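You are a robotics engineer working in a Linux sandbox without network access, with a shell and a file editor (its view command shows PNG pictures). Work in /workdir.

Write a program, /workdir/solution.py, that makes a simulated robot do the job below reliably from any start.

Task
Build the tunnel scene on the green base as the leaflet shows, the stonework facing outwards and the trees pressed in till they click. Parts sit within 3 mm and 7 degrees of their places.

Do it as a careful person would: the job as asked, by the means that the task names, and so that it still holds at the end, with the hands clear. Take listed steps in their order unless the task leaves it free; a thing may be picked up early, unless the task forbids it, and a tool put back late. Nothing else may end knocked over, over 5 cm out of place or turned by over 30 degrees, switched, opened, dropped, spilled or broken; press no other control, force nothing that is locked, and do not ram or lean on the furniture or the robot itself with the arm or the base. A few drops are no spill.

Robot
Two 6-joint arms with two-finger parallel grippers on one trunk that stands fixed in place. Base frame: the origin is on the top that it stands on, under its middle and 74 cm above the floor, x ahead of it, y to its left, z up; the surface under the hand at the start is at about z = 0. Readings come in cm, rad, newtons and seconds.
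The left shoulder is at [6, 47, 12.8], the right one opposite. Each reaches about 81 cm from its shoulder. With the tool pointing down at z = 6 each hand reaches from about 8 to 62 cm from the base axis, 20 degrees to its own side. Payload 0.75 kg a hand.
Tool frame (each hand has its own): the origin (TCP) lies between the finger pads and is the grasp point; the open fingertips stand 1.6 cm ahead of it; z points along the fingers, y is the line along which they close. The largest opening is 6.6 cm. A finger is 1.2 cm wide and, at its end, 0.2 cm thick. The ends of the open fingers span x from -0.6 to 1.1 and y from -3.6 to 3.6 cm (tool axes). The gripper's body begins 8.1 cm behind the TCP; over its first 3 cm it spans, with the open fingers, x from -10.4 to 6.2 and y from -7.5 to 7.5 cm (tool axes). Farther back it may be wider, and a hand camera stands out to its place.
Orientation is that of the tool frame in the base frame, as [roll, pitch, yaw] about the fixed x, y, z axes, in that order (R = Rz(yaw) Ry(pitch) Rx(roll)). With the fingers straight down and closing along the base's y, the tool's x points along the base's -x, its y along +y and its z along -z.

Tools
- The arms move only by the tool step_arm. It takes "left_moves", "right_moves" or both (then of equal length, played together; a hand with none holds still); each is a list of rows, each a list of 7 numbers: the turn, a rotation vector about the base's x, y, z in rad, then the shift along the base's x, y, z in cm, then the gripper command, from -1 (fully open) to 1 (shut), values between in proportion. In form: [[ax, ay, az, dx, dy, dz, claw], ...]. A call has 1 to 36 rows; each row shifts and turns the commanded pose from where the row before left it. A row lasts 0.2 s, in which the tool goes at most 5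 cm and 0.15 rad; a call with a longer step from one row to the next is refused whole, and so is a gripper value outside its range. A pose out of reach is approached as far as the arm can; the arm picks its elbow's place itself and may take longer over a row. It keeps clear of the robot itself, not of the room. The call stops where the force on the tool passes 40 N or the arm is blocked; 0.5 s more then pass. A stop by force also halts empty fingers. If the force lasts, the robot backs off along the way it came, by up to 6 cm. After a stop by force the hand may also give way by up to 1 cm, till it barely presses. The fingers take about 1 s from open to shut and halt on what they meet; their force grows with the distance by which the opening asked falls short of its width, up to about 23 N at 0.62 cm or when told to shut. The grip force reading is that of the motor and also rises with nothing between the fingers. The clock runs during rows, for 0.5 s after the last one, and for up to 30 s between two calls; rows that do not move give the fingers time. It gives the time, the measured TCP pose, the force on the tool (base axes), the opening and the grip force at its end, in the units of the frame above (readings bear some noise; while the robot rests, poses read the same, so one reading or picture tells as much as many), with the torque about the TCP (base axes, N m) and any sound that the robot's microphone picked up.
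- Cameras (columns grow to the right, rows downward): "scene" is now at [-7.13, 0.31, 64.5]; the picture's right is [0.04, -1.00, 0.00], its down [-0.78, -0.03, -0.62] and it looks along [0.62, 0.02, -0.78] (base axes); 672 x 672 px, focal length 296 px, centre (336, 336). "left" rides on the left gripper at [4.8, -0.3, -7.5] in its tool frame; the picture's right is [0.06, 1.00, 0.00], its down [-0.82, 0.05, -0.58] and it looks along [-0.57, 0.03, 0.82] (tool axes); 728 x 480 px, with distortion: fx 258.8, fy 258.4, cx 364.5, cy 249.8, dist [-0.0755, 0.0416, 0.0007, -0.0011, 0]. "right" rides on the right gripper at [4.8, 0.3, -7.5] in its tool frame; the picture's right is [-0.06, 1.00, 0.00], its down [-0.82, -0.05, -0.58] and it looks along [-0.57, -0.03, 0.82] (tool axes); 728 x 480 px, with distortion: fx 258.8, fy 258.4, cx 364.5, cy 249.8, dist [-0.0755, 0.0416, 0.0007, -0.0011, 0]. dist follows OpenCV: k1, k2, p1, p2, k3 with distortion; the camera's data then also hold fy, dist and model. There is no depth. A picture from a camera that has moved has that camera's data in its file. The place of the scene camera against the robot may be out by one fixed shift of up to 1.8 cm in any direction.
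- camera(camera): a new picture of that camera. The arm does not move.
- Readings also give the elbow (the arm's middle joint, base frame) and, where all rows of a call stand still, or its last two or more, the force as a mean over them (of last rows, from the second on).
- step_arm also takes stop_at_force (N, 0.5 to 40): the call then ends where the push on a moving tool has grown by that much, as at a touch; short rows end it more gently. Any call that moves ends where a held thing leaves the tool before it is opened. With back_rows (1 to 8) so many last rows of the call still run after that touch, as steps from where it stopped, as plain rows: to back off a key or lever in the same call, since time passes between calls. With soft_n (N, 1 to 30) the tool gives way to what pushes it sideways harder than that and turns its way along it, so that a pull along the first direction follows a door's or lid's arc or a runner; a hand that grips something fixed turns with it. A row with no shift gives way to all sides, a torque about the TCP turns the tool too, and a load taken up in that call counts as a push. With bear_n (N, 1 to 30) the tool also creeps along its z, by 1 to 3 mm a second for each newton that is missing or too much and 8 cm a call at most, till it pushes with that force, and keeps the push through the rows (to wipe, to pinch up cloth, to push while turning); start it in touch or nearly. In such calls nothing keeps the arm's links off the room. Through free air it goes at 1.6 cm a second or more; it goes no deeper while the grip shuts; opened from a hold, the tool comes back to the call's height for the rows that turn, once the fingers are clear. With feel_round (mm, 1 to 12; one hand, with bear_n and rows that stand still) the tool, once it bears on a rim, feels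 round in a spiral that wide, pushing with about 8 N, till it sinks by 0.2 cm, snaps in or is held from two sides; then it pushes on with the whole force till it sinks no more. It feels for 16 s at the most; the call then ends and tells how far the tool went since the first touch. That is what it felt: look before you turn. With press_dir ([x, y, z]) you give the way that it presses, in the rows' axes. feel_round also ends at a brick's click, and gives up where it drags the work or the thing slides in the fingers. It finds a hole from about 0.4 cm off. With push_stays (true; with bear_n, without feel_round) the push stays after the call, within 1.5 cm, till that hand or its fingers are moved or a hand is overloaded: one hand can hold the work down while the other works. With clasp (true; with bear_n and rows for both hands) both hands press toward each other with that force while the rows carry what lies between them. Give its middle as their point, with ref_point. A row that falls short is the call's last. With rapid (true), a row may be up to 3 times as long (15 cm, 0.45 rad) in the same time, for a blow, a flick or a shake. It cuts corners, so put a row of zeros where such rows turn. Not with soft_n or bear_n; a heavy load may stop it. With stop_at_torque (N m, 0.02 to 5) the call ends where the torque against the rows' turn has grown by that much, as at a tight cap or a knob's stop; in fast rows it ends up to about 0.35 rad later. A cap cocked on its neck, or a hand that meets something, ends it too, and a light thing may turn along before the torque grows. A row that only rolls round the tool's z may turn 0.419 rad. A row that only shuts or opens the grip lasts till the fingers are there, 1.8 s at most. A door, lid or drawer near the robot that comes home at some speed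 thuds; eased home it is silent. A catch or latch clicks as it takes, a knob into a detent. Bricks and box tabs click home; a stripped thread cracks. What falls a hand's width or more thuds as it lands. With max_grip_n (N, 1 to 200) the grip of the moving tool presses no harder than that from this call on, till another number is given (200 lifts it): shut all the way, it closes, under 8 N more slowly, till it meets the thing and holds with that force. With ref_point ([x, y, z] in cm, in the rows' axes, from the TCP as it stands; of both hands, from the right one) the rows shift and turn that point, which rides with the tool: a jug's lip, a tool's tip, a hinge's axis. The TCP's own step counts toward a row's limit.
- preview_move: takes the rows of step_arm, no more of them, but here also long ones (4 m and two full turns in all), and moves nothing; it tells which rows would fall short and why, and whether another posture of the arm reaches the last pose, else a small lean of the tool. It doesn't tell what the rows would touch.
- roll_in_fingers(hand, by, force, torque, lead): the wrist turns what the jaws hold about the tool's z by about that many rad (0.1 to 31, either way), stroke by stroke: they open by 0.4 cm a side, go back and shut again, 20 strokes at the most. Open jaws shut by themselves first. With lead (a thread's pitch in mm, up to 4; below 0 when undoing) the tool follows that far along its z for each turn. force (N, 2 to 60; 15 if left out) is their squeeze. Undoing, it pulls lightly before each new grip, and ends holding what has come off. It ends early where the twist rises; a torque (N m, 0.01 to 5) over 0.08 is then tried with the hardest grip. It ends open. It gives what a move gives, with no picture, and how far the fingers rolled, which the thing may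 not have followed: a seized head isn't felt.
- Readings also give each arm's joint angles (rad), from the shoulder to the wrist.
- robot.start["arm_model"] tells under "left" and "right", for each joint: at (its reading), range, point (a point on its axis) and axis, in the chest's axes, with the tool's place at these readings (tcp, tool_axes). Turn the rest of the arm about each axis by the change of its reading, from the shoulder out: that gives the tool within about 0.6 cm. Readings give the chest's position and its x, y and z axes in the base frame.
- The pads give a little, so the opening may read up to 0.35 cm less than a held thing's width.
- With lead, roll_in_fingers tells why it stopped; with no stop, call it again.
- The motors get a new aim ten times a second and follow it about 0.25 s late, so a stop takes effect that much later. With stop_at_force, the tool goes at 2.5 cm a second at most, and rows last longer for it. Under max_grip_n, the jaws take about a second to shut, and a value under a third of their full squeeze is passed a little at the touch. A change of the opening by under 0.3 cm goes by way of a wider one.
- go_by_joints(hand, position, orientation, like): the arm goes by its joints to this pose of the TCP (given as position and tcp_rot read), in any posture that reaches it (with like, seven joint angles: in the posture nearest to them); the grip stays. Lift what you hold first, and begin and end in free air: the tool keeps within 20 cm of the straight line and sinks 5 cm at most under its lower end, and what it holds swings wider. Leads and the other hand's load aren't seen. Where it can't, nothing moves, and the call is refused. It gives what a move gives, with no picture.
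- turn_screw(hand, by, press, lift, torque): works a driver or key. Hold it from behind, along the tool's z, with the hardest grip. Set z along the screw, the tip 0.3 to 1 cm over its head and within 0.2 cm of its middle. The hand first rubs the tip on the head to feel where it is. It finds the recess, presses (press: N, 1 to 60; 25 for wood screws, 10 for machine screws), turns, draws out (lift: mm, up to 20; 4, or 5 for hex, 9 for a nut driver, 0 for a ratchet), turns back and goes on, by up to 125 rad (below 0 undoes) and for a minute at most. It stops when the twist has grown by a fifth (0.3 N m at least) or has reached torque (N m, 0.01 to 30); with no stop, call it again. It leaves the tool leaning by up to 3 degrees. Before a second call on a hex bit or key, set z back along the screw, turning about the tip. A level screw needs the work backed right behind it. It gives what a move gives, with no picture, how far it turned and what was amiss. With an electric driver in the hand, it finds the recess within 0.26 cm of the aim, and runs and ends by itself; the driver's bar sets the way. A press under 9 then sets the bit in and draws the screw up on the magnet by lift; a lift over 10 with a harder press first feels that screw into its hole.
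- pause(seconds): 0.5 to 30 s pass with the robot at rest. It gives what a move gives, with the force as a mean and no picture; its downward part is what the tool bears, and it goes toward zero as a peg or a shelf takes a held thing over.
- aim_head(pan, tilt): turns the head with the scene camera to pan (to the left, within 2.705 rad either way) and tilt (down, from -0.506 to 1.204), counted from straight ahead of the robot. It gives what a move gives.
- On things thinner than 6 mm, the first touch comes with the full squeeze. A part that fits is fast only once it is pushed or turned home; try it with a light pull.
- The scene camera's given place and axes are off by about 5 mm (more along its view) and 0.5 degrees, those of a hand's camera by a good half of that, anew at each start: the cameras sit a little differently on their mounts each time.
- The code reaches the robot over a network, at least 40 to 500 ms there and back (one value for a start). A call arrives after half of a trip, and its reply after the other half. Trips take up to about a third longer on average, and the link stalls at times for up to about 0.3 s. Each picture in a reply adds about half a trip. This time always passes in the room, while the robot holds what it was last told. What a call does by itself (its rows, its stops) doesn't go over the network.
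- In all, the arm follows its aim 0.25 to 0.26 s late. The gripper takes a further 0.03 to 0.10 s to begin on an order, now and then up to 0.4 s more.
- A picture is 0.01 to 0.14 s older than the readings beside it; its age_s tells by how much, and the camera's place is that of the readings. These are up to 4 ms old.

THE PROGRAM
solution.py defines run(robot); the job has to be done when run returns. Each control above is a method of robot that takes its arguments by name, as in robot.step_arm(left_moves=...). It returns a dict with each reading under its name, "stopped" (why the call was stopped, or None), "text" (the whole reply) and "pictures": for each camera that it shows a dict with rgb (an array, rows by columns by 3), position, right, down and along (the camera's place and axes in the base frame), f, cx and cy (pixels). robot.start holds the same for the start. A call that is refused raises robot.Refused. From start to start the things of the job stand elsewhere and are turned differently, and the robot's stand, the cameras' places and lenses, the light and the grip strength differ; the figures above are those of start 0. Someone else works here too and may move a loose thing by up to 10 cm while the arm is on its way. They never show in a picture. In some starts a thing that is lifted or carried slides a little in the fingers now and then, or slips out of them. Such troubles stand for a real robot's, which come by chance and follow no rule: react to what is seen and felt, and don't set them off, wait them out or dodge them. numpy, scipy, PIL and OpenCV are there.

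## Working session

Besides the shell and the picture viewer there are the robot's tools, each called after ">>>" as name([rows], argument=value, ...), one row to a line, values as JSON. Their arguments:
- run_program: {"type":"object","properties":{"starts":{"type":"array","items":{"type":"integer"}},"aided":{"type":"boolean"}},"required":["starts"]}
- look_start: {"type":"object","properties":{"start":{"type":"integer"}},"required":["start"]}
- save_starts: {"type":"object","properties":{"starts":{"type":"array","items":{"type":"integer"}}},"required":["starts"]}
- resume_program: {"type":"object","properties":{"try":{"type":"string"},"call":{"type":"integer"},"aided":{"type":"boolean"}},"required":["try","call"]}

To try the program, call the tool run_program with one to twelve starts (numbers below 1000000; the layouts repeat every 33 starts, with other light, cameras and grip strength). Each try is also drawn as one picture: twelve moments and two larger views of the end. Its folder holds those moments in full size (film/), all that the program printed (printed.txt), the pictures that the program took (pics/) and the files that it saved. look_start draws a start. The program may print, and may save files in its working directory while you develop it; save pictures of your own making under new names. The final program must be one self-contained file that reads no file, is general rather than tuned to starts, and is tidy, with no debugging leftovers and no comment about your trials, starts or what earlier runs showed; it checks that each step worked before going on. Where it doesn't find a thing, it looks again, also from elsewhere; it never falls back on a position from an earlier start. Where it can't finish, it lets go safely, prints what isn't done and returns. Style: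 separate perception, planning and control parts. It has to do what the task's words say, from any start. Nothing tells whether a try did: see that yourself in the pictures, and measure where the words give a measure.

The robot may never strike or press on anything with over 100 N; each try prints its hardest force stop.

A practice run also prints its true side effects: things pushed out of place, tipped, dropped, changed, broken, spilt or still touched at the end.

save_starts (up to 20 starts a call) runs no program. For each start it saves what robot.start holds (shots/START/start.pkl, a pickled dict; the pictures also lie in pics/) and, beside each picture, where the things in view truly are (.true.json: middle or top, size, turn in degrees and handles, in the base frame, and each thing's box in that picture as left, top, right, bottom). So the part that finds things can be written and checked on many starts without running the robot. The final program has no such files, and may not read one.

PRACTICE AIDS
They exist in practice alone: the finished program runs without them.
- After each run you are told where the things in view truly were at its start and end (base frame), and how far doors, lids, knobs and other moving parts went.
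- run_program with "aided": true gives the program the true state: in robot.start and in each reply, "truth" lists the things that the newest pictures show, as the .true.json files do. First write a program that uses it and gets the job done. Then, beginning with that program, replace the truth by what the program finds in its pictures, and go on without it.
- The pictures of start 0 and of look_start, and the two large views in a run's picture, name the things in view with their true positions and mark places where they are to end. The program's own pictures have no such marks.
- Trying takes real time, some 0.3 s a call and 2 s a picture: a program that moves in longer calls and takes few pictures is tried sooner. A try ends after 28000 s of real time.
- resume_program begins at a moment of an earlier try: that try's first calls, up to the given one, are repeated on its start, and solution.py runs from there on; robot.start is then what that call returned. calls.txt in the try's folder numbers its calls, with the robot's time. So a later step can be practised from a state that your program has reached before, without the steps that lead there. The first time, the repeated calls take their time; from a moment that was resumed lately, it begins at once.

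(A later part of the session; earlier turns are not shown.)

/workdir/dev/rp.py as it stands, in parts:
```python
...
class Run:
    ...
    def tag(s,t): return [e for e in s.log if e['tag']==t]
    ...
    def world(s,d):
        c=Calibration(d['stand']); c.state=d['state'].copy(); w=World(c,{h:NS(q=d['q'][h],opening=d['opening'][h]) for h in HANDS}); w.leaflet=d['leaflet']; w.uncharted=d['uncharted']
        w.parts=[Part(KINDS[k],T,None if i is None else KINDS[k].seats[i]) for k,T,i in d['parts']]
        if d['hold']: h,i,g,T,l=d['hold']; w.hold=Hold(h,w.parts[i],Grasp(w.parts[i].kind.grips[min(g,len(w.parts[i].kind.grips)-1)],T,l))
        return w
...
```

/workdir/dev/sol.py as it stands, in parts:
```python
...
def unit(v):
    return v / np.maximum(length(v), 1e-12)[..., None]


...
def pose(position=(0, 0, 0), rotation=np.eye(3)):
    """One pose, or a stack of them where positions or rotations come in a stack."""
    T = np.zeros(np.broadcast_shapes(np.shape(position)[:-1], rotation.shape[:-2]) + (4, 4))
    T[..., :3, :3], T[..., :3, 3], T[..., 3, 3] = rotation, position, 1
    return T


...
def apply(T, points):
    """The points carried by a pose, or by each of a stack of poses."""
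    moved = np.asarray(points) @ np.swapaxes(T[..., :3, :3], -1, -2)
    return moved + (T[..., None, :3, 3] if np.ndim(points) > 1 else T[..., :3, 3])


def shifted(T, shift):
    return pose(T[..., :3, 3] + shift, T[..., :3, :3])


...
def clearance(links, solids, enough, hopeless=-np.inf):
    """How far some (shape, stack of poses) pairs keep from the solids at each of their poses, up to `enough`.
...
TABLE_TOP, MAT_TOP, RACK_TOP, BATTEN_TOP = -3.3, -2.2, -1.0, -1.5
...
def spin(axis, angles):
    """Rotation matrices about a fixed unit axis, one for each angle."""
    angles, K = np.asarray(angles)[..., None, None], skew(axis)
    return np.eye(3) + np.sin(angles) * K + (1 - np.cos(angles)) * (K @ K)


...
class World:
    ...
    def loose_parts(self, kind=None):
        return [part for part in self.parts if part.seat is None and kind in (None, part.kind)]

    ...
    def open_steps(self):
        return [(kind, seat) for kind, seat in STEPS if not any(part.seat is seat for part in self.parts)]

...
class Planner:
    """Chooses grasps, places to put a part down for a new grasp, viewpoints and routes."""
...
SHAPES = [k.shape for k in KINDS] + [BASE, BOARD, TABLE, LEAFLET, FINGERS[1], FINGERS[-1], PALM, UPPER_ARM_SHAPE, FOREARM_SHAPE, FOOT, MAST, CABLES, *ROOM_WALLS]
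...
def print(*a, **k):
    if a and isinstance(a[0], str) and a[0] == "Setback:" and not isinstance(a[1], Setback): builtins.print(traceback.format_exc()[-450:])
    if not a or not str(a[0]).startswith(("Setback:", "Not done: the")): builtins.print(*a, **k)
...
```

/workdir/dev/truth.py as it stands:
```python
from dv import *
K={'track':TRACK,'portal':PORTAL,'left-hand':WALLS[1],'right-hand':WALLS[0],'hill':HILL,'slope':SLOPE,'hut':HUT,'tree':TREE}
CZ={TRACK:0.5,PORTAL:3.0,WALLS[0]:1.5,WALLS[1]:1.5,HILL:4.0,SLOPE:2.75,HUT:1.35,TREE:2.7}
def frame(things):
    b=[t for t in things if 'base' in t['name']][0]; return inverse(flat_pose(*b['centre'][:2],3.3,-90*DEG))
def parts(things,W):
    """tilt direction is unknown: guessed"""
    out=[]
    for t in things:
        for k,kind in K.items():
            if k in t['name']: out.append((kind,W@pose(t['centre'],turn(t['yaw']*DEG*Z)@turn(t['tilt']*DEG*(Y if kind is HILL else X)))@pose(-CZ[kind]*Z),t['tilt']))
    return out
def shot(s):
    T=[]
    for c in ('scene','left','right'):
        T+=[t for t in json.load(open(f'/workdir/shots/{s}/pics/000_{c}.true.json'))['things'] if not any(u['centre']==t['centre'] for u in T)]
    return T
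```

```bash
cd /workdir && cat src/f_planning.py
```

```text
# ======================================================================================
# Planning
# ======================================================================================

LIFT = 2.2  # a part is drawn up by this much before it is carried
PARKING_COST = 6.0
MOST_CARRIES = 5  # for one part
CEILING = pose((0, 0, 7.2 - TABLE_TOP))  # the table raised to above anything that may stand on it
HOME = {hand: joint_angles(inverse(SHOULDER[hand]) @ pose((27, 41 * side, 26), np.diag([-1.0, 1, -1])))
        for hand, side in zip(HANDS, SIDES)}


def other(hand):
    return HANDS[1 - HANDS.index(hand)]


def gape(grip):
    """The opening with which the fingers come to a grip and leave it."""
    return min(grip.width + 1.5, WIDE_OPEN)


def fits(grip, opening):
    """Whether shut fingers with this opening hold a part by a grip."""
    return max(grip.width - 0.6, SHUT) < opening < grip.width + 0.35


@dataclass(eq=False)
class Station:
    """A pose at which a part is taken up or put down."""
    pose: np.ndarray
    way_in: np.ndarray  # offsets in the world through which it passes; at the last one it first touches
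    cost: float = 0.0
    seat: np.ndarray = None  # set if it is a seat on the base
    goal: bool = False


@dataclass(eq=False)
class Stroke:
    """A way to move a part with the tips of the shut fingers."""
    hand: str
    part: Part
    poses: np.ndarray  # of the tool; the first two and the last two are clear of the part
    outcome: np.ndarray  # the pose that the part should have afterwards


@cache
def grasps_of(kind):
    """All ways to take a part: each of its grips from all directions in which the hand has room."""
    grasps = []
    for grip in kind.grips:
        ahead = X if grip.axis @ Z else -Z
        level = np.column_stack([np.cross(grip.axis, ahead), grip.axis, ahead])
        turns = spin(grip.axis, np.arange(48) * 7.5 * DEG)[:, None] @ level @ spin(Z, [0, np.pi])
        poses = pose(grip.point, turns.reshape(-1, 3, 3)) @ pose((-PAD_X, 0, grip.beyond - FINGERTIP))
        hand, part = hand_solids(poses, grip.width + 0.6)[:2] + hand_solids(poses, gape(grip)), [(kind.shape, ORIGIN)]
        for T in poses[(clearance(hand[:4], part, 0.1, 0) > 0.03) & (clearance(hand[4:], part, 0.6, 0.5) > 0.5)]:
            local = apply(inverse(T), kind.shape.probes)
            deepest = local[abs(local[:, 0] - PAD_X) < 1.0, 2].min()
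            grasps.append(Grasp(grip, T, FINGERTIP - deepest + 1.2))
    return grasps


def tool_attitudes(count):
    """Random attitudes in which the tool points more or less down."""
    headings, rolls = spin(Z, RANDOM.uniform(0, 2 * np.pi, (2, count)))
    return headings @ spin(Y, np.pi - RANDOM.uniform(0, 65 * DEG, count)) @ rolls


def posture_cost(q):
    """Grows as the arm nears its full stretch, where it moves coarsely."""
    cost = (0.72 / q[..., 2]) ** 4 + 0.08 * q[..., 5] ** 2 + 0.1 * q[..., 3] ** 2 + (0.35 / q[..., 4]) ** 4
    return np.where(within_limits(q, margin=0.08), cost, np.inf)


def cheapest_chain(costs, stations):
    """The cheapest carries (from, option, to) that lead from the first station to a goal.

    costs[station, option] is the cost of having a hand and grasp at a station.
    """
    arriving = np.array([station.cost for station in stations])
    to_go, levels = np.array([0 if station.goal else np.inf for station in stations]), []
    for _ in range(MOST_CARRIES):
        onward = costs + (to_go + arriving)[:, None]
        total = costs + onward.min(0)
        to_go = total.min(1)
        levels.append((to_go[0], total.argmin(1), onward.argmin(0)))
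    count = min(range(MOST_CARRIES), key=lambda level: levels[level][0])
    if np.isinf(levels[count][0]):
        return np.inf, []
    chain, here = [], 0
    for _, option, there in levels[count::-1]:
        chain.append((here, option[here], there[option[here]]))
        here = chain[-1][2]
    return levels[count][0], chain


class Planner:
    """Chooses grasps, places to put a part down for a new grasp, viewpoints and routes."""

    def __init__(self, world):
        self.world, self.calibration = world, world.calibration
        self.failures = []  # (hand, tool pose) at which taking up or putting down has gone wrong

    # ---- grasps and stations

    def next_carry(self, kind, seat):
        """The next carry that serves to fill a seat, as (hold, station), or None.

        If a part is held already, the carry begins with that hold. Parts that are in the way are put aside first.
        """
        world, goal = self.world, replace(self._seat_station(kind, seat), cost=0, goal=True)
        on_seat = self._parts_near(kind, goal.pose, 0.05)
        if world.hold:
            usable = world.hold.part.kind is kind and not on_seat
            return usable and self._carry_to(goal, [world.hold.part]) or self.carry_aside(world.hold.part)
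        parts = [part for part in on_seat or world.loose_parts(kind) if part.kind is kind]
        carry = len(on_seat) < 2 and parts and self._carry_to(goal, parts)
        for part in on_seat:
            carry = carry or self.carry_aside(part)
        return carry or parts and self._clearing(goal, parts) or None

    def _clearing(self, goal, parts):
        """A carry that puts aside a neighbour which keeps the parts from a goal, or None."""
        roomier = copy(self)
        roomier.world = copy(self.world)
        for T in [goal.pose] + [part.pose for part in parts]:
            for neighbour in roomier._parts_near(parts[0].kind, T, 4):
                if neighbour not in parts and (carry := self.carry_aside(neighbour)):
                    roomier.world.parts = [part for part in roomier.world.parts if part is not neighbour]
                    if roomier._carry_to(goal, parts):
                        return carry
        return None

    def carry_aside(self, part):
        """A carry of a part to any safe place, or None."""
        goals = [replace(station, goal=True) for station in self._parking(part, leaving=True) if station.seat is None]
        return self._best_carry(part, goals)[1]

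    def _carry_to(self, goal, parts):
        plans = [self._best_carry(part, [goal]) for part in parts]
        if min(cost for cost, _ in plans) > PARKING_COST + 1:
            plans = [self._best_carry(part, [goal] + self._parking(part)) for part in parts]
        return min(plans, key=lambda plan: plan[0])[1]

    def _parts_near(self, kind, T, distance):
        """The loose parts that lie within some distance of a part at a given pose."""
        return [part for part in self.world.loose_parts() if part not in map(self.world.load, HANDS)
                and clearance([(kind.shape, T[None])], [(part.kind.shape, part.pose)], distance)[0] < distance]

    def way_up(self, part):
        """The offsets through which a part is lifted: straight out of any slot, then away from close neighbours."""
        ends = LIFT * Z + np.vstack([0 * X, 0.9 * spin(Z, np.arange(8) * np.pi / 4) @ X])
        room = clearance([(part.kind.shape, shifted(part.pose, ends))], self.world.things(but=part), 0.8)
        return np.array([TAB * Z, ends[room.argmax()]])

    def _seat_station(self, kind, seat, yaw=0.0):
        T = self.calibration.base() @ seat
        return Station(T @ flat_pose(0, 0, 0, yaw), kind.way_in @ T[:3, :3].T, PARKING_COST, seat)

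    def _parking(self, part, leaving=False):
        """Free places for a part in the rack, on the base and on flat ground, its own unless it is to leave that."""
        world, kind, held = self.world, part.kind, part if self.world.hold or not leaving else None
        stations = [Station(T, np.outer([2.6, TAB], Z), PARKING_COST + 1) for T in kind.perches if kind is not TRACK]
        alike = [plate for plate in PLATES if plate is kind or {plate, kind} == set(WALLS)]
        stations += [self._seat_station(plate, slot, yaw)
                     for plate in alike for slot in plate.seats for yaw in (0, np.pi)]
        stations = [station for station in stations
                    if clearance([(kind.shape, station.pose[None])], world.things(but=held), 0.1)[0] > 0.05]
        kept_free = [(due.shape, self.calibration.base() @ seat) for due, seat in world.open_steps()]
        return stations + self._flat_places(kind, world.solids(but=held) + kept_free)

    def _flat_places(self, kind, solids):
        """For each way in which a part can lie, the best level and roomy places between the two arms."""
        cell, eye = 0.5, np.array([0, -10, 1000.0])
        points = grid(np.arange(-24, 24, cell), np.arange(-32, 11, cell), 0.0)
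        reach, material = (a.reshape(points.shape[:2]) for a in cast(solids, eye, points.reshape(-1, 3) - eye))
        heights = np.float32((1 - reach) * eye[2])
        firm = np.where((material == MAT) | (material == GRASS) | (heights < TABLE_TOP + 0.05), heights, -9)
        far = np.max([length((points - self.calibration.footing(hand)[:3, 3])[..., :2]) for hand in HANDS], 0)
        crowding = np.minimum(cv2.dilate(heights, cv2.getStructuringElement(cv2.MORPH_ELLIPSE, (29, 29))) - heights, 8)

        def footprint(corners, margin):
            outline = cv2.convexHull(np.int32(np.round(corners[:, :2] / cell)) + 22)
            return widened(cv2.fillConvexPoly(np.zeros((45, 45), np.uint8), outline, 1), margin / cell).astype(np.uint8)

        stations = []
        for (rank, up), yaw in product(enumerate(kind.rests), np.arange(12) * 30 * DEG):
            lying = pose(rotation=turn(yaw * Z) @ swing(up, Z)) @ pose(-kind.shape.middle)
            corners = apply(lying, kind.shape.corners)
            low = corners[:, 2].min()
            uneven = (cv2.dilate(heights, footprint(corners, 1.0), borderValue=99)
                      - cv2.erode(firm, footprint(corners[corners[:, 2] < low + 0.15], 0.5)))
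            dislike = np.where(uneven < 0.05, far + crowding, np.inf)
            for _ in range(2):
                best = np.unravel_index(dislike.argmin(), dislike.shape)
                if np.isfinite(dislike[best]):
                    stations.append(Station(shifted(lying, points[best] + (heights[best] - low) * Z),
                                            np.outer([1.6, 0], Z), PARKING_COST + min(rank, 1)))
                dislike[length(points - points[best]) < 10] = np.inf
        return stations

    def _best_carry(self, part, stations):
        """The cost of the best chain of carries that takes a part to a goal among the stations, and its first carry.

        Reach is worked out for all grasps at all stations, room only for those that come into question.
        """
        hold, kind = self.world.hold, part.kind
        stations = [Station(part.pose, self.way_up(part)[::-1], np.inf), *stations]
        grasps = grasps_of(kind) * (not hold or len(stations) > 2) + ([hold.grasp] if hold else [])
        twins = pose(rotation=spin(Z, np.arange(kind.symmetry) * 2 * np.pi / kind.symmetry))
        tools = twins[:, None] @ np.array([grasp.pose for grasp in grasps])
        costs = np.array([[self._reach_costs(hand, station, tools, grasps) for hand in HANDS]
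                          for station in stations])
        checked = np.isinf(costs)
        if hold:
            costs[0], checked[0] = np.inf, True
            costs[0, HANDS.index(hold.hand), 0, -1] = 0
        while True:
            cost, chain = cheapest_chain(costs.min(2).reshape(len(stations), -1), stations)
            ends = [(a, b, *divmod(option, len(grasps)))
                    for here, option, there in chain for a, b in ((there, here), (here, there))]
            unchecked = [(a, b, h) for a, b, h, g in ends if not checked[a, h, costs[a, h, :, g].argmin(), g]]
            if not unchecked:
                break
            a, b, h = unchecked[-1]
            through = np.where(checked[a, h], np.inf, costs[a, h] + np.minimum(costs[b, h].min(0), 50))
            batch = np.argsort(through, axis=None)[:min(40, np.isfinite(through).sum())]
            k, g = np.unravel_index(batch, through.shape)
            costs[a, h, k, g] += self._room_costs(HANDS[h], part, stations[a], tools[k, g], [grasps[i] for i in g])
            checked[a, h, k, g] = True
        if not chain:
            return cost, None
        here, option, there = chain[0]
        h, g = divmod(option, len(grasps))
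        first, last = (costs[end, h, :, g].argmin() for end in (here, there))
        return cost, (Hold(HANDS[h], part, replace(grasps[g], pose=tools[first, g])),
                      replace(stations[there], pose=stations[there].pose @ twins[last - first]))

    def _reach_costs(self, hand, station, tools, grasps):
        """What it costs to bring the tool to each of the poses at a station, with the ways in and out."""
        tools = station.pose @ tools
        tilts = np.arccos(np.clip(-tools[..., 2, 2], -1, 1))
        chosen = np.nonzero(tilts < 66 * DEG)
        T, leads = tools[chosen], np.array([grasp.lead for grasp in grasps])[chosen[1]]
        ways = [T, T @ pose(-leads[:, None] * Z), shifted(T, station.way_in[0])]
        costs = np.full(tilts.shape, np.inf)
        failed = sum(np.exp(-(((T - there)[:, :3] * (1.3, 1.3, 1.3, 0.3)) ** 2).sum((1, 2)))
                     for used, there in self.failures if used == hand)
        costs[chosen] = (posture_cost(self.calibration.readings(hand, np.array(ways))).max(0)
                         + np.where(failed < 3.5, 4 * np.maximum(failed - 1, 0) ** 2, np.inf))
        return costs + (tilts / (35 * DEG)) ** 2 + np.array([grasp.grip.cost for grasp in grasps]) / 2

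    def _room_costs(self, hand, part, station, tools, grasps):
        """What the nearness of other things adds to the cost of tool poses at a station.

        The open hand comes and goes along its fingers, the shut one along the station's way in.
        """
        world, tools = self.world, station.pose @ tools
        leads, gapes, widths, reaches = np.array([(grasp.lead, gape(grasp.grip), grasp.grip.width, grasp.grip.beyond)
                                                  for grasp in grasps]).T[..., None]
        open_ways = [tools @ pose(-share * leads * Z) for share in (0, 0.5, 1)]
        shut_ways = [shifted(tools, offset) for offset in (0, *station.way_in)]
        q = self.calibration.readings(hand, np.concatenate(open_ways + shut_ways))
        body, things, fixtures = world.arm(hand, q)[2:4], world.things(but=part), world.fixtures()

        def fingers(ways, openings):
            return hand_solids(np.concatenate(ways), np.concatenate([openings] * len(ways)))[:2]

        def cost(room, least, enough):
            room = np.minimum(room.reshape(-1, len(tools)).min(0), enough)
            return np.where(room > least, 4 * ((enough - room) / (enough - least)) ** 2, np.inf)

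        rules = ((fingers(open_ways, gapes), things, 0.15, 0.9),
                 (fingers(shut_ways, widths - 0.9), things, -0.35, 0.6),
                 (fingers(shifted(np.array(open_ways), (0.68 + reaches / 2) * Z), gapes), world.ground(), 0.5, 0.9),
                 (fingers(open_ways + shut_ways, gapes), fixtures, 0.3, 1.5),
                 (body, fixtures, 1.4, 3), (body, things + world.ground(), 0.5, 2))
        return cost(room_to_foot(q, gapes.max()), 0, 1.2) + sum(
            cost(clearance(links, solids, enough, least), least, enough) for links, solids, least, enough in rules)

    def off_the_ground(self, tool, opening):
        """A tool pose, raised if the fingertips would touch the ground there."""
        tools = shifted(tool, np.outer(np.arange(0, 1, 0.01), Z))
        return tools[(clearance(hand_solids(tools, opening)[:2], self.world.ground(), 0.1) > 0.095).argmax()]

    # ---- strokes

    def righting_stroke(self, part, upright):
        """A stroke that comes down beside a leaning portal and pushes it upright, or None."""
        outward = upright[:3, 1] * np.sign(part.pose[:3, 2] @ upright[:3, 1])
        spot = apply(upright, max((grip.point for grip in part.kind.grips), key=lambda point: point[2]))
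        turns = tool_attitudes(1500)
        turns = turns[turns[..., 2] @ outward < -0.36]
        tip_radii = abs(outward @ turns) @ (0.5, 0.18, 0)
        above, beside = 2 * outward + 3 * Z, 2 * outward
        return self._stroke(part, upright, pose(spot + np.outer(tip_radii + 0.15, outward), turns),
                            [above, beside, 0 * Z, beside, above])

    def freeing_stroke(self, part):
        """A stroke that bears on a lying part and draws it away from what it lies against, or None."""
        shape, solids = part.kind.shape, self.world.solids(but=part)
        shifts = 2.5 * spin(Z, np.arange(16) * np.pi / 8) @ X
        away = clearance([(shape, shifted(part.pose, shifts + 0.5 * Z))], solids, 0) @ shifts
        pull = 3 * unit(away)
        drawn = shifted(part.pose, np.outer([0.3, 0.6, 1], pull) + 0.3 * Z)
        if length(away) < 0.5 or clearance([(shape, drawn)], solids, 0).min() < 0:
            return None
        eye = apply(part.pose, part.kind.grips[0].point) + 20 * Z
        spot = eye - cast([(shape, part.pose)], eye, -Z[None])[0] * Z
        turns = tool_attitudes(1500)
        return self._stroke(part, shifted(part.pose, pull), pose(spot, turns[turns[:, 2, 2] < -0.8]),
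                            [4 * Z, 0.7 * Z, 0 * Z, pull, pull + Z, pull + 4 * Z], depth=0.5)

    def _stroke(self, part, outcome, tips, offsets, depth=0.0):
        """The best stroke that leads the fingertips through offsets from one of the poses `tips`, or None.

        While they touch the part, they aim lower by `depth`.
        """
        ways = shifted(tips @ pose((-PAD_X, 0, -FINGERTIP)), np.array(offsets)[:, None])
        q = np.array([self.calibration.readings(hand, ways) for hand in HANDS])
        costs, solids = posture_cost(q).max(1) + 6 * tips[:, 2, 2], self.world.solids(but=part)
        ways[2:-2, :, 2, 3] -= depth
        for h, k in zip(*np.unravel_index(np.argsort(costs, axis=None)[:np.isfinite(costs).sum()], costs.shape)):
            arm = self.world.arm(HANDS[h], q[h, :, k], 0)
            if clearance(arm[:2], solids, 0.5).min() > 0.35 and clearance(arm[2:4], solids, 1.5).min() > 1.4:
                return Stroke(HANDS[h], part, ways[:, k], outcome)
        return None

    # ---- viewpoints

    def viewpoints(self, hand, target, distances, dislike, obstacles=()):
        """Roomy postures from which a hand's camera faces a point, best first, with the camera's places.

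        `dislike` gives a cost for each direction from the point to the camera.
        """
        count = 2500
        turns = tool_attitudes(count)
        toward = -(turns @ spin(Y, RANDOM.uniform(-52 * DEG, -14 * DEG, count)))[..., 2]
        spans = RANDOM.uniform(*distances, count)
        eyes = target + spans[:, None] * toward
        q = self.calibration.readings(hand, pose(eyes - turns @ CAMERA_MOUNT[hand][:3, 3], turns))
        costs = 0.3 * posture_cost(q) + 0.6 * abs(q - self.world.arms[hand].q).max(1) + spans / 6 + dislike(toward)
        best = np.argsort(costs)[:np.isfinite(costs).sum()]
        for first in range(0, len(best), 100):
            batch = best[first:first + 100]
            for k in batch[self.room(hand, q[batch], 2.5, 2.4, obstacles) > 2.4]:
                yield q[k], eyes[k]

    def watch_posts(self, hold, station):
        """Postures from which the free hand sees a held part going into a station, best first."""
        shape, hand = hold.part.kind.shape, hold.hand
        tool = station.pose @ hold.grasp.pose
        tools = [self.world.tool(hand), shifted(tool, station.way_in[-1]), tool @ pose(-hold.grasp.lead * Z)]
        arms = [self.world.arm(hand, self.calibration.readings(hand, T)) for T in tools]
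        low = shifted(station.pose, station.way_in[-1])
        points, solids = apply(low, shape.points[::3]), self.world.solids(but=hold.part) + arms[1]

        def dislike(toward):
            return 3 * (1 - abs(toward @ tool[:3, 1])) + 4 * (toward[..., 2] - 0.5) ** 2

        def worth(view):
            rays = points - view[1]
            reach, behind = cast(solids, view[1], rays)
            shown = np.minimum(reach, cast([(shape, low)], view[1], rays)[0]) > 0.99
            telling = np.mean(shown * np.where((behind == shape.material[::3]) | (behind == ROBOT), 0.3, 1))
            return np.log(telling + 1e-3) - 0.3 * dislike(unit(-rays.mean(0))) - np.log(length(rays.mean(0)))

        near, target = 9 + 1.3 * shape.radius, apply(low, shape.middle) + station.way_in[0] / 3
        views = self.viewpoints(other(hand), target, (near, near + 14), dislike,
                                [solid for arm in arms for solid in arm[3::-1]])
        return [q for q, _ in sorted(islice(views, 40), key=worth, reverse=True)]

    # ---- routes

    def room(self, hand, q, enough, hopeless=-np.inf, obstacles=()):
        """For each posture, how far an arm and its load keep from everything else, up to `enough`.

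        The robot guards itself by its readings, so the room that those leave counts as well.
        """
        world, hold = self.world, self.world.hold
        load, links = world.load(hand), world.arm(hand, q)[:4]
        if load:
            links.append((load.kind.shape, self.calibration.tool(hand, q) @ inverse(hold.grasp.pose)))
        solids = [*obstacles, *world.arm(other(hand)), *world.solids(but=load)] + [(TABLE, CEILING)] * world.uncharted
        opening, mate = world.arms[hand].opening, world.arms[other(hand)]
        as_read = arm_solids(SHOULDER[hand], q, opening)[:4], arm_solids(SHOULDER[other(hand)], mate.q, mate.opening)
        return np.min([clearance(links[::-1], solids, enough, hopeless), clearance(*as_read, enough, hopeless),
                       2 * room_to_foot(q, opening)], 0)

    def route(self, hand, goal, tries):
        """The roomiest of some paths that lead an arm to a goal, and whether it has room enough."""
        best, least_lack = None, np.inf
        for path in islice(self._paths(hand, np.array([self.world.arms[hand].q, goal])), tries):
            if within_limits(path[2:], margin=-0.04).all():
                room = self.room(hand, path, 2.2)
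                gone = np.cumsum([0, *length(np.diff(tool_pose(path)[:, :3, 3], axis=0))])
                needed = np.minimum(np.minimum(room[0] + 0.2 * np.maximum(gone - 3, 0),
                                               room[-1] + 0.2 * np.maximum(gone[-1] - gone - 3, 0)), 2.2)
                if (room > needed - 0.15).all():
                    return path, True
                lack = ((needed - room) / np.maximum(0.6 * needed, 0.15)).max()
                if lack < least_lack - 0.05:
                    best, least_lack = path, lack
        return best, least_lack < 1

    def _paths(self, hand, ends):
        """Paths between two postures that go up, across and down: plain ones first, then ones with random detours."""
        tools = self.calibration.tool(hand, ends)
        heights, plain = tools[:, 2, 3], ((0, 0), (3, 0), (6, 0), (10, 0), (15, 0), (6, 1), (15, 1))
        for k, (rise, by_home) in enumerate(cycle(plain)):
            detours = RANDOM.normal(size=(3, 6)) * RANDOM.choice((0, 0.3), (3, 1)) * (k >= len(plain))
            climbs = np.maximum(min(heights.min() + rise + 0.4 * np.ptp(heights), 28) - heights, 0)
            legs = []
            for T, q, climb_by, slant in zip(tools, ends, climbs, detours):
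                offsets = np.outer(np.linspace(0, climb_by, 6)[1:], (*slant[:2], 1))
                leg = self.calibration.readings(hand, shifted(T, offsets), min(q[2], 0.55))
                legs.append([q, *takewhile(lambda posture: within_limits(posture, margin=-0.02), leg)])
            middle = HOME[hand] if by_home else (legs[0][-1] + legs[1][-1]) / 2
            yield densified(np.array([*legs[0], middle + detours[2], *legs[1][::-1]]), 0.05)


def densified(path, step):
    """A path of postures with more put in between, so that no joint turns by more than `step` at once."""
    return np.vstack([np.linspace(a, b, int(abs(b - a).max() / step) + 1, endpoint=False)
                      for a, b in zip(path, path[1:])] + [path[-1:]])
```

```bash
cd /workdir && cat src/h_job.py
```

```text
# ======================================================================================
# Control: the job
# ======================================================================================

class Scout:
    """Takes the pictures that keep the belief about the world true."""

    SWEEP = [(0, 8, 0), (0, -12, 0)] + [
        (x * side, y, -2) for x, y in ((22, 8), (20, -14), (42, 10), (18, -32), (45, -10)) for side in SIDES]

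    def __init__(self, link, pilot):
        self.link, self.pilot, self.planner, self.world = link, pilot, pilot.planner, pilot.world
        self.eyes, self.calibrated, self.sought = Eyes(self.world), False, set()

    def look(self, camera):
        return self.eyes.place(self.link.picture(camera))

    def survey(self):
        """A picture of the whole table, which also shows where the leaflet stands."""
        overview = self.look("scene")
        self.world.leaflet = spot_leaflet(overview)
        return overview

    def look_around(self, hand, place, count, distances=(16, 26), side=np.zeros(3)):
        """Pictures of a place from so many different directions, by choice on a given side of it."""
        pictures = []

        def dislike(toward):
            seen = sum(np.maximum(toward @ unit(picture.eye - place), 0) ** 4 for picture in pictures)
            return 8 * (toward[..., 2] - 0.72) ** 2 + 4 * seen - 5 * toward @ side

        for _ in range(count):
            if self.pilot.travel(hand, (q for q, _ in self.planner.viewpoints(hand, place, distances, dislike))):
                pictures.append(self.look(hand))
        return pictures

    def visit(self, place, count, distances=(16, 26), side=np.zeros(3)):
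        """Pictures of a place by the nearer hand, or by the other if that one finds no way."""
        for hand in sorted(HANDS, key=lambda hand: length(place - self.world.calibration.footing(hand)[:3, 3])):
            self.pilot.go_home(other(hand))
            if pictures := self.look_around(hand, place, count, distances, side):
                return pictures
        return []

    def calibrate(self):
        self.survey()
        for hand, side in zip(HANDS, SIDES):
            self.look_around(hand, -4 * side * X, 2, (22, 28))
            self.look_around(hand, -4 * side * X, 3, (16, 24))
            self.pilot.go_home(hand)
        self.calibrated = True

    def take_stock(self, needed):
        """Checks that the loose parts are still there, and looks for missing ones.

        The whole table is searched if the needed kind is missing, or anything that hasn't been sought before.
        """
        world = self.world
        for hand in HANDS:
            self.pilot.go_home(hand)
        overview = self.survey()
        for part in world.loose_parts():
            if self.eyes.has_vanished(part, overview):
                world.lose(part)
        world.uncharted = True
        try:
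            self._follow_up(overview, overview)
            for place in np.array(world.leads + self.SWEEP, float):
                if needed in world.missing() or set(world.missing()) - self.sought:
                    for picture in self.visit(place, 1, (26, 34)):
                        self._follow_up(picture, overview)
            world.leads, self.sought = [], set(world.missing())
        finally:
            world.uncharted = False

    def inspect(self):
        """Measures the seated parts from both ends of the tunnel, and those that seem amiss from closer by."""
        world, base = self.world, self.world.calibration.base()
        pictures = []
        for hand, side in zip(HANDS, SIDES):
            mouth, corner = apply(base, (-4 * side, 0, 2)), base[:3, :3] @ (-0.7 * side, -0.7, 0)
            pictures += self.look_around(hand, mouth, 1, (18, 24), corner)
        sightings = {part: self.eyes.measure(part, pictures) for part in world.parts if part.seat is not None}
        for part, sighting in sightings.items():
            if sighting and not (sighting.present and sits_at(part.kind, sighting.pose, world.pose_of(part))):
                world.unseat(part)
                self.examine(part)

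    def examine(self, part):
        """Measures a loose part anew, from the side that faces away from the hill."""
        place = apply(part.pose, part.kind.shape.middle)
        side = unit((place - self.world.calibration.base()[:3, 3]) * (3, 1, 0))
        sighting = self.eyes.measure(part, self.visit(place, 2, (14, 24), side))
        if sighting and sighting.present:
            part.pose = sighting.pose
        elif sighting:
            self.world.lose(part)

    def _follow_up(self, picture, overview):
        """Looks closely at each place at which a picture hints at a missing part."""
        world, visited = self.world, []
        while world.missing() and len(visited) < 8 + len(world.parts):
            spots = [spot for spot in strange_spots(picture, world.solids(), world.missing())
                     if all(length(spot - seen) > 3 for seen in visited)]
            if not spots:
                break
            visited.append(spots[0])
            close_ups = self.visit(spots[0], 2)
            self.eyes.discover(close_ups + [overview], spots[0])
            self.eyes.discover(close_ups, spots[0])  # a part may have been moved since the overview was taken


class Builder:
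    """Carries one part from where it is to a station."""

    def __init__(self, link, scout):
        self.link, self.scout, self.pilot, self.planner = link, scout, scout.pilot, scout.planner
        self.world, self.eyes, self.arms = scout.world, scout.eyes, link.arms
        self.station = self.planned_base = None

    def pick_up(self, hold):
        hand, part, grasp, arm = hold.hand, hold.part, hold.grasp, self.arms[hold.hand]
        back, pad = pose(-grasp.lead * Z), (PAD_X, 0, FINGERTIP)
        self.pilot.go_home(other(hand))
        arm.set_grip(gape(grasp.grip))
        self.pilot.travel_to(hand, part.pose @ grasp.pose @ back)
        planned = part.pose
        self._measure_at_rest(part, [hand])
        if displacement(part.kind, part.pose, planned) > 0.6:
            raise Setback(f"the {part.kind.name} has shifted")
        goal = self.planner.off_the_ground(part.pose @ grasp.pose, gape(grasp.grip))
        self.pilot.trim(hand, goal @ back @ pose(0.6 * Z), pad, height_slack=0.3)
        with self.pilot.way_back(hand):
            self.pilot.glide(hand, goal, touching=True)
            self.pilot.trim(hand, goal, pad)
        with suppress(Setback):
            arm.set_grip(0)
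        if not fits(grasp.grip, arm.opening):
            self.let_go(hold)
            self.world.lose(part)
            raise Setback(f"the fingers didn't close on the {part.kind.name} as they should")
        miss = gap(inverse(part.pose @ grasp.pose) @ self.world.tool(hand), ORIGIN)
        hold.grasp = replace(grasp, pose=grasp.pose @ nudged(ORIGIN, miss * (1, 0, 1, 0, 1, 0)))
        self.world.hold = hold
        self.pilot.glide(hand, *shifted(self.world.tool(hand), self.planner.way_up(part)), touching=True)

    def let_go(self, hold):
        """Eases the fingers open, so that the part settles between them, and draws them back."""
        arm = self.arms[hold.hand]
        self.pilot.relax(hold.hand)
        hold.part.pose, self.world.hold = self.world.pose_of(hold.part), None
        for opening in (arm.opening - 0.15, arm.opening + 0.2, arm.opening + 0.55, gape(hold.grasp.grip)):
            arm.set_grip(opening, rows=4)
        self.pilot.glide(hold.hand, self.world.tool(hold.hand) @ pose(-hold.grasp.lead * Z))

    def note_loss(self):
        """Counts the held part as missing if the fingers have shut past it."""
        hold = self.world.hold
        if hold and not fits(hold.grasp.grip, self.arms[hold.hand].opening):
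            self.arms[hold.hand].set_grip(0)
            if self.arms[hold.hand].opening < SHUT:
                self.world.lose(hold.part)

    def check_hold(self):
        """Measures how the part lies in the fingers; gives how far that is from the former belief."""
        hold = self.world.hold
        if self.arms[hold.hand].opening < SHUT:
            raise Setback(f"the {hold.part.kind.name} has left the fingers")
        believed, sighting = self.world.pose_of(hold.part), self.eyes.measure(hold.part, [*map(self.scout.look, HANDS)])
        if not (sighting and sighting.present):
            raise Setback(f"the {hold.part.kind.name} can't be made out in the hand")
        hold.grasp = replace(hold.grasp, pose=inverse(sighting.pose) @ self.world.tool(hold.hand))
        return displacement(hold.part.kind, sighting.pose, believed)

    def put_down(self, station):
        """Takes the held part to a station, lets go of it there and measures where it has come to rest."""
        hold, self.station, self.planned_base = self.world.hold, station, self.world.calibration.base()
        self.pilot.go_home(other(hold.hand))
        self.pilot.travel_to(hold.hand, self._tool_at(station.way_in[0]))
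        self.pilot.travel(other(hold.hand), self.planner.watch_posts(hold, station))
        if self.check_hold() > 0.8:
            raise Setback(f"the {hold.part.kind.name} has slipped in the fingers")
        if displacement(hold.part.kind, self._target(), station.pose) > 1:
            raise Setback("the base has been moved")
        with self.pilot.way_back(hold.hand, rise=TAB):
            self._insert(hold)
        self.let_go(hold)
        self.world.calibration.loosen_base(0.03)
        self._measure_at_rest(hold.part, HANDS)

    def abandon(self):
        """Lowers the held part by touch, at a free place if there is a way to one, and lets go."""
        hold, carry = self.world.hold, self.planner.carry_aside(self.world.hold.part)
        self.pilot.go_home(other(hold.hand))
        if carry:
            over = shifted(carry[1].pose, 3 * Z) @ hold.grasp.pose
            self.pilot.travel(hold.hand, [self.world.calibration.readings(hold.hand, over)])
        tool, corners = self.world.tool(hold.hand), apply(self.world.pose_of(hold.part), hold.part.kind.shape.corners)
        self.pilot.lower(hold.hand, tool, shifted(tool, (TABLE_TOP - corners[:, 2].min()) * Z))
        self.let_go(hold)
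        self.world.lose(hold.part)

    def nudge(self, stroke):
        """Moves a part with the tips of the shut fingers, and measures where it has got to."""
        hand, (above, ready, *touches, clear, away) = stroke.hand, stroke.poses
        self.pilot.go_home(other(hand))
        self.arms[hand].set_grip(0)
        self.pilot.travel_to(hand, above)
        self.scout.look(hand)
        self.pilot.trim(hand, ready, (PAD_X, 0, FINGERTIP), height_slack=0.3)
        self.pilot.glide(hand, *touches, touching=True, pace=CREEP)
        stroke.part.pose = stroke.outcome
        self.pilot.glide(hand, clear, away)
        self.pilot.go_home(hand)
        self.scout.examine(stroke.part)

    def _target(self):
        """The pose of the present station; one on the base goes along when that is pushed."""
        shift = ORIGIN if self.station.seat is None else self.world.calibration.base() @ inverse(self.planned_base)
        return shift @ self.station.pose

    def _tool_at(self, offset):
        return shifted(self._target(), offset) @ self.world.hold.grasp.pose

    def _foot(self):
        """The held part's origin in the tool frame."""
        return inverse(self.world.hold.grasp.pose)[:3, 3]

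    def _insert(self, hold):
        """Lines a part up over each narrow place of its way in, lowers it through and presses it home.

        If the fingertips would meet the ground first, it is only lined up just above its place.
        """
        hand, kind, pilot, way_in = hold.hand, hold.part.kind, self.pilot, self.station.way_in
        pilot.trim(hand, self._tool_at(way_in[0]), self._foot(), height_slack=0.5)
        for above, gate in zip(way_in, way_in[1:]):
            arc, joints = pilot.shoulder_arc(hand, self._foot())
            hover = gate - CHAMFER * Z + (pilot.HOVER + CHAMFER) * arc
            if pilot.lower(hand, self._tool_at(above), self._tool_at(hover)) > 0.35 or self.check_hold() > 0.4:
                raise Setback(f"the {kind.name} has met something on its way in")
            pilot.trim(hand, self._tool_at(hover), self._foot(), height_slack=0.2)
            depth = min(0.55, gate[2] - self._least_height())
            self.arms[hand].follow([self.arms[hand].q - (pilot.HOVER + depth) * joints], SLOW / 2, touching=True)
        if self._least_height() > 0.02:
            pilot.trim(hand, self._tool_at(self._least_height() * Z), self._foot(), height_slack=0.09)
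        elif kind.clicks and self.station.seat is not None:
            self._press_till_click(hold)
        else:
            self._press_home(hold)

    def _least_height(self):
        """How high above its station the held part is when the fingertips come close to the ground."""
        tool = self._tool_at(0)
        return gap(self.planner.off_the_ground(tool, gape(self.world.hold.grasp.grip)), tool)[2]

    def _sink(self, hand):
        """Presses the held part lightly into its station, wiggling it where it sticks in the funnel."""
        height, stuck, stalls = gap(self.world.tool(hand), self._tool_at(0))[2], False, 0
        while stalls < 3:
            self.pilot.press(hand, self._tool_at(0), self._foot(), 3.5, radius=0.25 * stuck)
            self.world.calibration.loosen_base(0.1 * stuck)
            before, height = height, gap(self.world.tool(hand), self._tool_at(0))[2]
            if height < 0.1 or not self.station.way_in[-1][2] or self.world.has_clicked(self.station.seat):
                return
            stuck = before - height < 0.12
            stalls += stuck

    def _press_home(self, hold):
        kind = hold.part.kind
        slack = 0.4 if self.station.seat is None else kind.depth / 2 + 0.03
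        for _ in range(2):
            self._sink(hold.hand)
            self.check_hold()
            now, target = self.world.pose_of(hold.part), self._target()
            rise = (apply(now, kind.shape.corners) - apply(target, kind.shape.corners))[:, 2].max()
            if rise < slack and displacement(kind, now, target) < 0.55:
                return
            if displacement(kind, now, target) > 0.9:
                break
        raise Setback(f"the {kind.name} hasn't gone in")

    def _press_till_click(self, hold):
        self._sink(hold.hand)
        for force in (7, 12, 18):
            if not self.world.has_clicked(self.station.seat) and self.check_hold() < 0.4:
                if displacement(hold.part.kind, self.world.pose_of(hold.part), self._target()) < 0.5:
                    self.pilot.press(hold.hand, self._tool_at(0), self._foot(), force)
                    self.pilot.relax(hold.hand)
        if not self.world.has_clicked(self.station.seat):
            raise Setback(f"the {hold.part.kind.name} hasn't clicked")

    def _measure_at_rest(self, part, cameras):
        sighting = self.eyes.measure(part, [*map(self.scout.look, cameras)])
        if not (sighting and sighting.present):
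            self.world.lose(part)
            raise Setback(f"the {part.kind.name} is not where it should be")
        part.pose = sighting.pose


def find_stand(link):
    """The rough pose of the robot in the world, or None if the base is nowhere to be seen."""
    for hand, arm in link.arms.items():
        with suppress(Setback):
            arm.follow([HOME[hand]], FAST)
    for pan, tilt in ((0, 1.0), (0.4, 0.9), (-0.4, 0.9)):
        link.robot.aim_head(pan=pan, tilt=tilt)
        base, likeness = spot_base(link.picture("scene"), flat_pose(34, 0, -TABLE_TOP, -90 * DEG), 22, 30 * DEG)
        if likeness > 0.35:
            return inverse(base)
    return None


class Job:
    """Works through the leaflet's steps. After each action or setback it decides afresh from what it knows."""

    ACTIONS_PER_STEP = 32
    SETBACKS_PER_HOLD = 5

    def __init__(self, link, stand):
        self.world = World(Calibration(stand), link.arms)
        self.planner = Planner(self.world)
        self.pilot = Pilot(self.world, self.planner)
        self.scout = Scout(link, self.pilot)
        self.builder = Builder(link, self.scout)
        self.inspection_due, self.setbacks, self.impasses = False, Counter(), Counter()
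        link.listener = self.world.note_sound

    def run(self):
        world, actions = self.world, Counter()
        while (world.open_steps() or self.inspection_due) and max(actions.values(), default=0) < self.ACTIONS_PER_STEP:
            actions[len(world.open_steps())] += 1
            self._attempt(self._advance)
        for _ in range(3):
            self._attempt(self._withdraw)
        for kind, seat in world.open_steps():
            print(f"Not done: the {kind.name} at ({seat[0, 3]:.1f}, {seat[1, 3]:.1f}) cm from the middle of the base")

    def _attempt(self, action):
        try:
            action()
        except (Setback, ValueError) as setback:  # a fit to a poor picture may have no solution
            print("Setback:", setback)
            self.setbacks[self.world.hold] += 1
            self.world.calibration.loosen_base(0.1)

    def _advance(self):
        world = self.world
        self.builder.note_loss()
        kind, seat = (world.open_steps() or [(None, None)])[0]
        if not self.scout.calibrated:
            self.scout.calibrate()
        elif world.hold and self.setbacks[world.hold] >= self.SETBACKS_PER_HOLD:
            self.builder.abandon()
        elif world.hold:
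            self._carry(kind, seat)
        elif self.inspection_due:
            self.scout.inspect()
            self._note_seated()
            self.inspection_due = False
        else:
            self._fill(kind, seat)

    def _fill(self, kind, seat):
        upright = self.world.calibration.base() @ seat
        leaning = [part for part in self.world.loose_parts(kind) if leans_at(kind, part.pose, upright)]
        if leaning:
            stroke = self.planner.righting_stroke(leaning[0], upright)
            if not stroke:
                raise Setback(f"there is no room to push the {kind.name} upright")
            self.builder.nudge(stroke)
            self._note_seated()
        else:
            self.scout.take_stock(kind)
            if not self._note_seated():
                self._carry(kind, seat)

    def _carry(self, kind, seat):
        carry = self.planner.next_carry(kind, seat)
        if not carry:
            self.planner.failures.clear()
            if not self.world.hold:
                self._start_afresh(kind)
            raise Setback(f"no way is found to bring a {kind.name} to its seat")
        hold, station = carry
        place = hold.part.pose
        try:
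            if not self.world.hold:
                self.builder.pick_up(hold)
            place = station.pose
            self.builder.put_down(station)
        except Setback:
            self.planner.failures.append((hold.hand, place @ hold.grasp.pose))
            self.inspection_due |= place is station.pose and station.seat is not None
            raise
        if station.seat is seat and not self._note_seated():
            self.scout.examine(hold.part)
            self._note_seated()

    def _start_afresh(self, kind):
        """Forgets parts that can't be taken, so that they are found anew; the next time, draws one into the open."""
        self.impasses[kind] += 1
        for part in self.world.loose_parts(kind) * (self.impasses[kind] % 2 == 0):
            if stroke := self.planner.freeing_stroke(part):
                self.builder.nudge(stroke)
                return
        for part in self.world.loose_parts(kind):
            self.world.lose(part)

    def _note_seated(self):
        """Ticks off the next steps for which a part has been seen in the seat; tells whether there were any."""
        world, ticked = self.world, False
        for kind, seat in world.open_steps():
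            place = world.calibration.base() @ seat
            parts = [part for part in world.loose_parts(kind) if sits_at(kind, part.pose, place)]
            if not parts or kind.clicks and not world.has_clicked(seat):
                break
            parts[0].seat, ticked = seat, True
            self.inspection_due |= all(due is not kind for due, _ in world.open_steps())
        return ticked

    def _withdraw(self):
        self.builder.note_loss()
        if self.world.hold:
            self.builder.abandon()
        for hand in HANDS:
            self.pilot.go_home(hand)


def run(robot):
    link = Link(robot)
    stand = find_stand(link)
    if stand is None:
        print("Not done: the base is nowhere to be seen, so nothing is built.")
    else:
        Job(link, stand).run()
```

```bash
cd /workdir/dev && grep -n "no way" ../runs/027_start279/trace.txt | head -3; grep -n "^ *[0-9]* plan" ../runs/027_start279/trace.txt | head -20; echo; grep -n "^ *[0-9]* plan" ../runs/027_start277/trace.txt | head -8
cat > t95.py <<'E'
from rp import *
name,t=sys.argv[1].split(':'); R=Run(name); e=min(R.tag('plan'),key=lambda e:abs(e['t']-float(t))); w=R.world(e['world']); P=Planner(w); kind,seat=w.open_steps()[0]
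for part in w.loose_parts(kind):
    print(part.pose.round(2))
    shape, solids = part.kind.shape, w.solids(but=part)
    shifts = 2.5 * spin(Z, np.arange(16) * np.pi / 8) @ X
    c=clearance([(shape, shifted(part.pose, shifts + 0.5 * Z))], solids, 0); print(c.round(2))
    away = c @ shifts
    pull = 3 * unit(away); print(away,pull)
    drawn = shifted(part.pose, np.outer([0.3, 0.6, 1], pull) + 0.3 * Z)
    print(clearance([(shape, drawn)], solids, 0))
    for s,T in solids:
        c=clearance([(shape, drawn)], [(s,T)], 0)
        if c.min()<0: print(SHAPES.index(s),T[:3,3],c)
    print(apply(part.pose,shape.corners).min(0),apply(part.pose,shape.corners).max(0), TABLE_TOP)
E
```

```text
64:  185 plan track [-7.45  0.  ] ('left', 0, 'from', array([ -0.01, -15.92,  -1.6 ]), 'to', array([-7.44,  0.02, -0.3 ]), 'tilt 0', 'call', 69)
84:  228 plan track [-7.45  0.  ] ('left', 0, 'from', array([ -0.28, -15.95,  -1.54]), 'to', array([-7.44,  0.01, -0.29]), 'tilt 0', 'call', 91)
104:  286 plan track [-7.45  0.  ] ('right', 0, 'from', array([ 24.02, -15.84,  -1.54]), 'to', array([-7.45, -0.01, -0.29]), 'tilt 15', 'call', 122)
124:  337 plan track [-7.45  0.  ] ('right', 0, 'from', array([ 19.19, -12.1 ,  -0.81]), 'to', array([-7.44,  0.01, -0.29]), 'tilt 15', 'call', 146)
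141:  398 plan track [-7.45  0.  ] ('right', 0, 'from', array([ 19.17, -12.09,  -0.81]), 'to', array([-7.44, -0.  , -0.29]), 'tilt 16', 'call', 182)
165:  456 plan track [7.45 0.  ] ('right', 0, 'from', array([20.93, -4.92, -1.43]), 'to', array([  7.5, -24.5,  -2.5]), 'tilt 0', 'call', 217)
182:  490 plan track [7.45 0.  ] ('right', 0, 'from', array([21.27, -5.04, -1.37]), 'to', array([  7.5, -24.5,  -2.5]), 'tilt 0', 'call', 237)
199:  530 plan track [7.45 0.  ] ('left', 1, 'from', array([-10.6 , -16.1 ,  -0.92]), 'to', array([ -4.65, -20.66,  -1.97]), 'tilt 17', 'call', 257)
216:  581 plan track [7.45 0.  ] ('left', 0, 'from', array([ -7.56, -18.62,  -0.88]), 'to', array([  0.85, -20.34,  -0.87]), 'tilt 0', 'call', 280)
245:  650 plan track [7.45 0.  ] ('right', 0, 'from', array([  1.1 , -20.16,  -0.88]), 'to', array([  9.35, -13.66,  -0.87]), 'tilt 0', 'call', 319)
274:  715 plan track [7.45 0.  ] ('right', 0, 'from', array([  9.29, -13.54,  -0.92]), 'to', array([  0.85, -20.34,  -0.87]), 'tilt 0', 'call', 353)
303:  784 plan track [7.45 0.  ] ('right', 0, 'from', array([  0.82, -20.25,  -0.91]), 'to', array([  9.35, -13.66,  -0.87]), 'tilt 0', 'call', 389)
332:  853 plan track [7.45 0.  ] ('right', 0, 'from', array([  9.1 , -13.6 ,  -0.91]), 'to', array([  0.85, -20.34,  -0.87]), 'tilt 0', 'call', 426)
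361:  918 plan track [7.45 0.  ] ('right', 0, 'from', array([  0.82, -20.24,  -0.93]), 'to', array([  9.35, -13.66,  -0.87]), 'tilt 0', 'call', 462)
390:  986 plan track [7.45 0.  ] ('right', 0, 'from', array([  9.16, -13.54,  -0.93]), 'to', array([  0.85, -20.34,  -0.87]), 'tilt 0', 'call', 500)
419: 1059 plan track [7.45 0.  ] ('right', 0, 'from', array([  0.76, -20.35,  -0.89]), 'to', array([  9.35, -13.66,  -0.87]), 'tilt 0', 'call', 540)
448: 1131 plan track [7.45 0.  ] ('right', 0, 'from', array([  9.3 , -13.51,  -0.91]), 'to', array([  0.85, -20.34,  -0.87]), 'tilt 0', 'call', 581)
477: 1197 plan track [7.45 0.  ] ('right', 0, 'from', array([  0.8 , -20.25,  -0.92]), 'to', array([  9.35, -13.66,  -0.87]), 'tilt 0', 'call', 618)
506: 1268 plan track [7.45 0.  ] ('right', 0, 'from', array([  9.2 , -13.5 ,  -0.92]), 'to', array([  0.85, -20.34,  -0.87]), 'tilt 0', 'call', 656)
535: 1337 plan track [7.45 0.  ] ('right', 0, 'from', array([  0.7 , -20.29,  -0.94]), 'to', array([  9.35, -13.66,  -0.87]), 'tilt 0', 'call', 695)

60:  166 plan track [-7.45  0.  ] ('left', 0, 'from', array([  0.03, -15.9 ,  -1.58]), 'to', array([-7.45,  0.  , -0.29]), 'tilt 7', 'call', 63)
80:  218 plan track [-7.45  0.  ] ('left', 0, 'from', array([ -0.06, -16.  ,  -1.53]), 'to', array([-7.44, -0.01, -0.29]), 'tilt 7', 'call', 87)
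100:  266 plan track [-7.45  0.  ] ('left', 4, 'from', array([-20.5 ,  -6.1 ,  -1.02]), 'to', array([ -6.2 , -25.25,  -3.  ]), 'tilt 45', 'call', 109)
117:  313 plan track [-7.45  0.  ] ('left', 0, 'from', array([-20.5 ,  -1.14,  -1.06]), 'to', array([-20.5,  -6.1,  -1. ]), 'tilt 0', 'call', 129)
146:  375 plan track [-7.45  0.  ] ('left', 0, 'from', array([-20.41,  -6.09,  -1.06]), 'to', array([-20.5,  -1.1,  -1. ]), 'tilt 0', 'call', 162)
176:  449 plan track [-7.45  0.  ] ('left', 0, 'from', array([-20.45,  -1.14,  -1.02]), 'to', array([-20.5,  -6.1,  -1. ]), 'tilt 0', 'call', 202)
205:  514 plan track [-7.45  0.  ] ('left', 0, 'from', array([-20.53,  -6.12,  -1.04]), 'to', array([-20.5,  -1.1,  -1. ]), 'tilt 0', 'call', 235)
234:  576 plan track [-7.45  0.  ] ('left', 0, 'from', array([-20.5 ,  -1.13,  -1.03]), 'to', array([-20.5,  -6.1,  -1. ]), 'tilt 0', 'call', 268)
```

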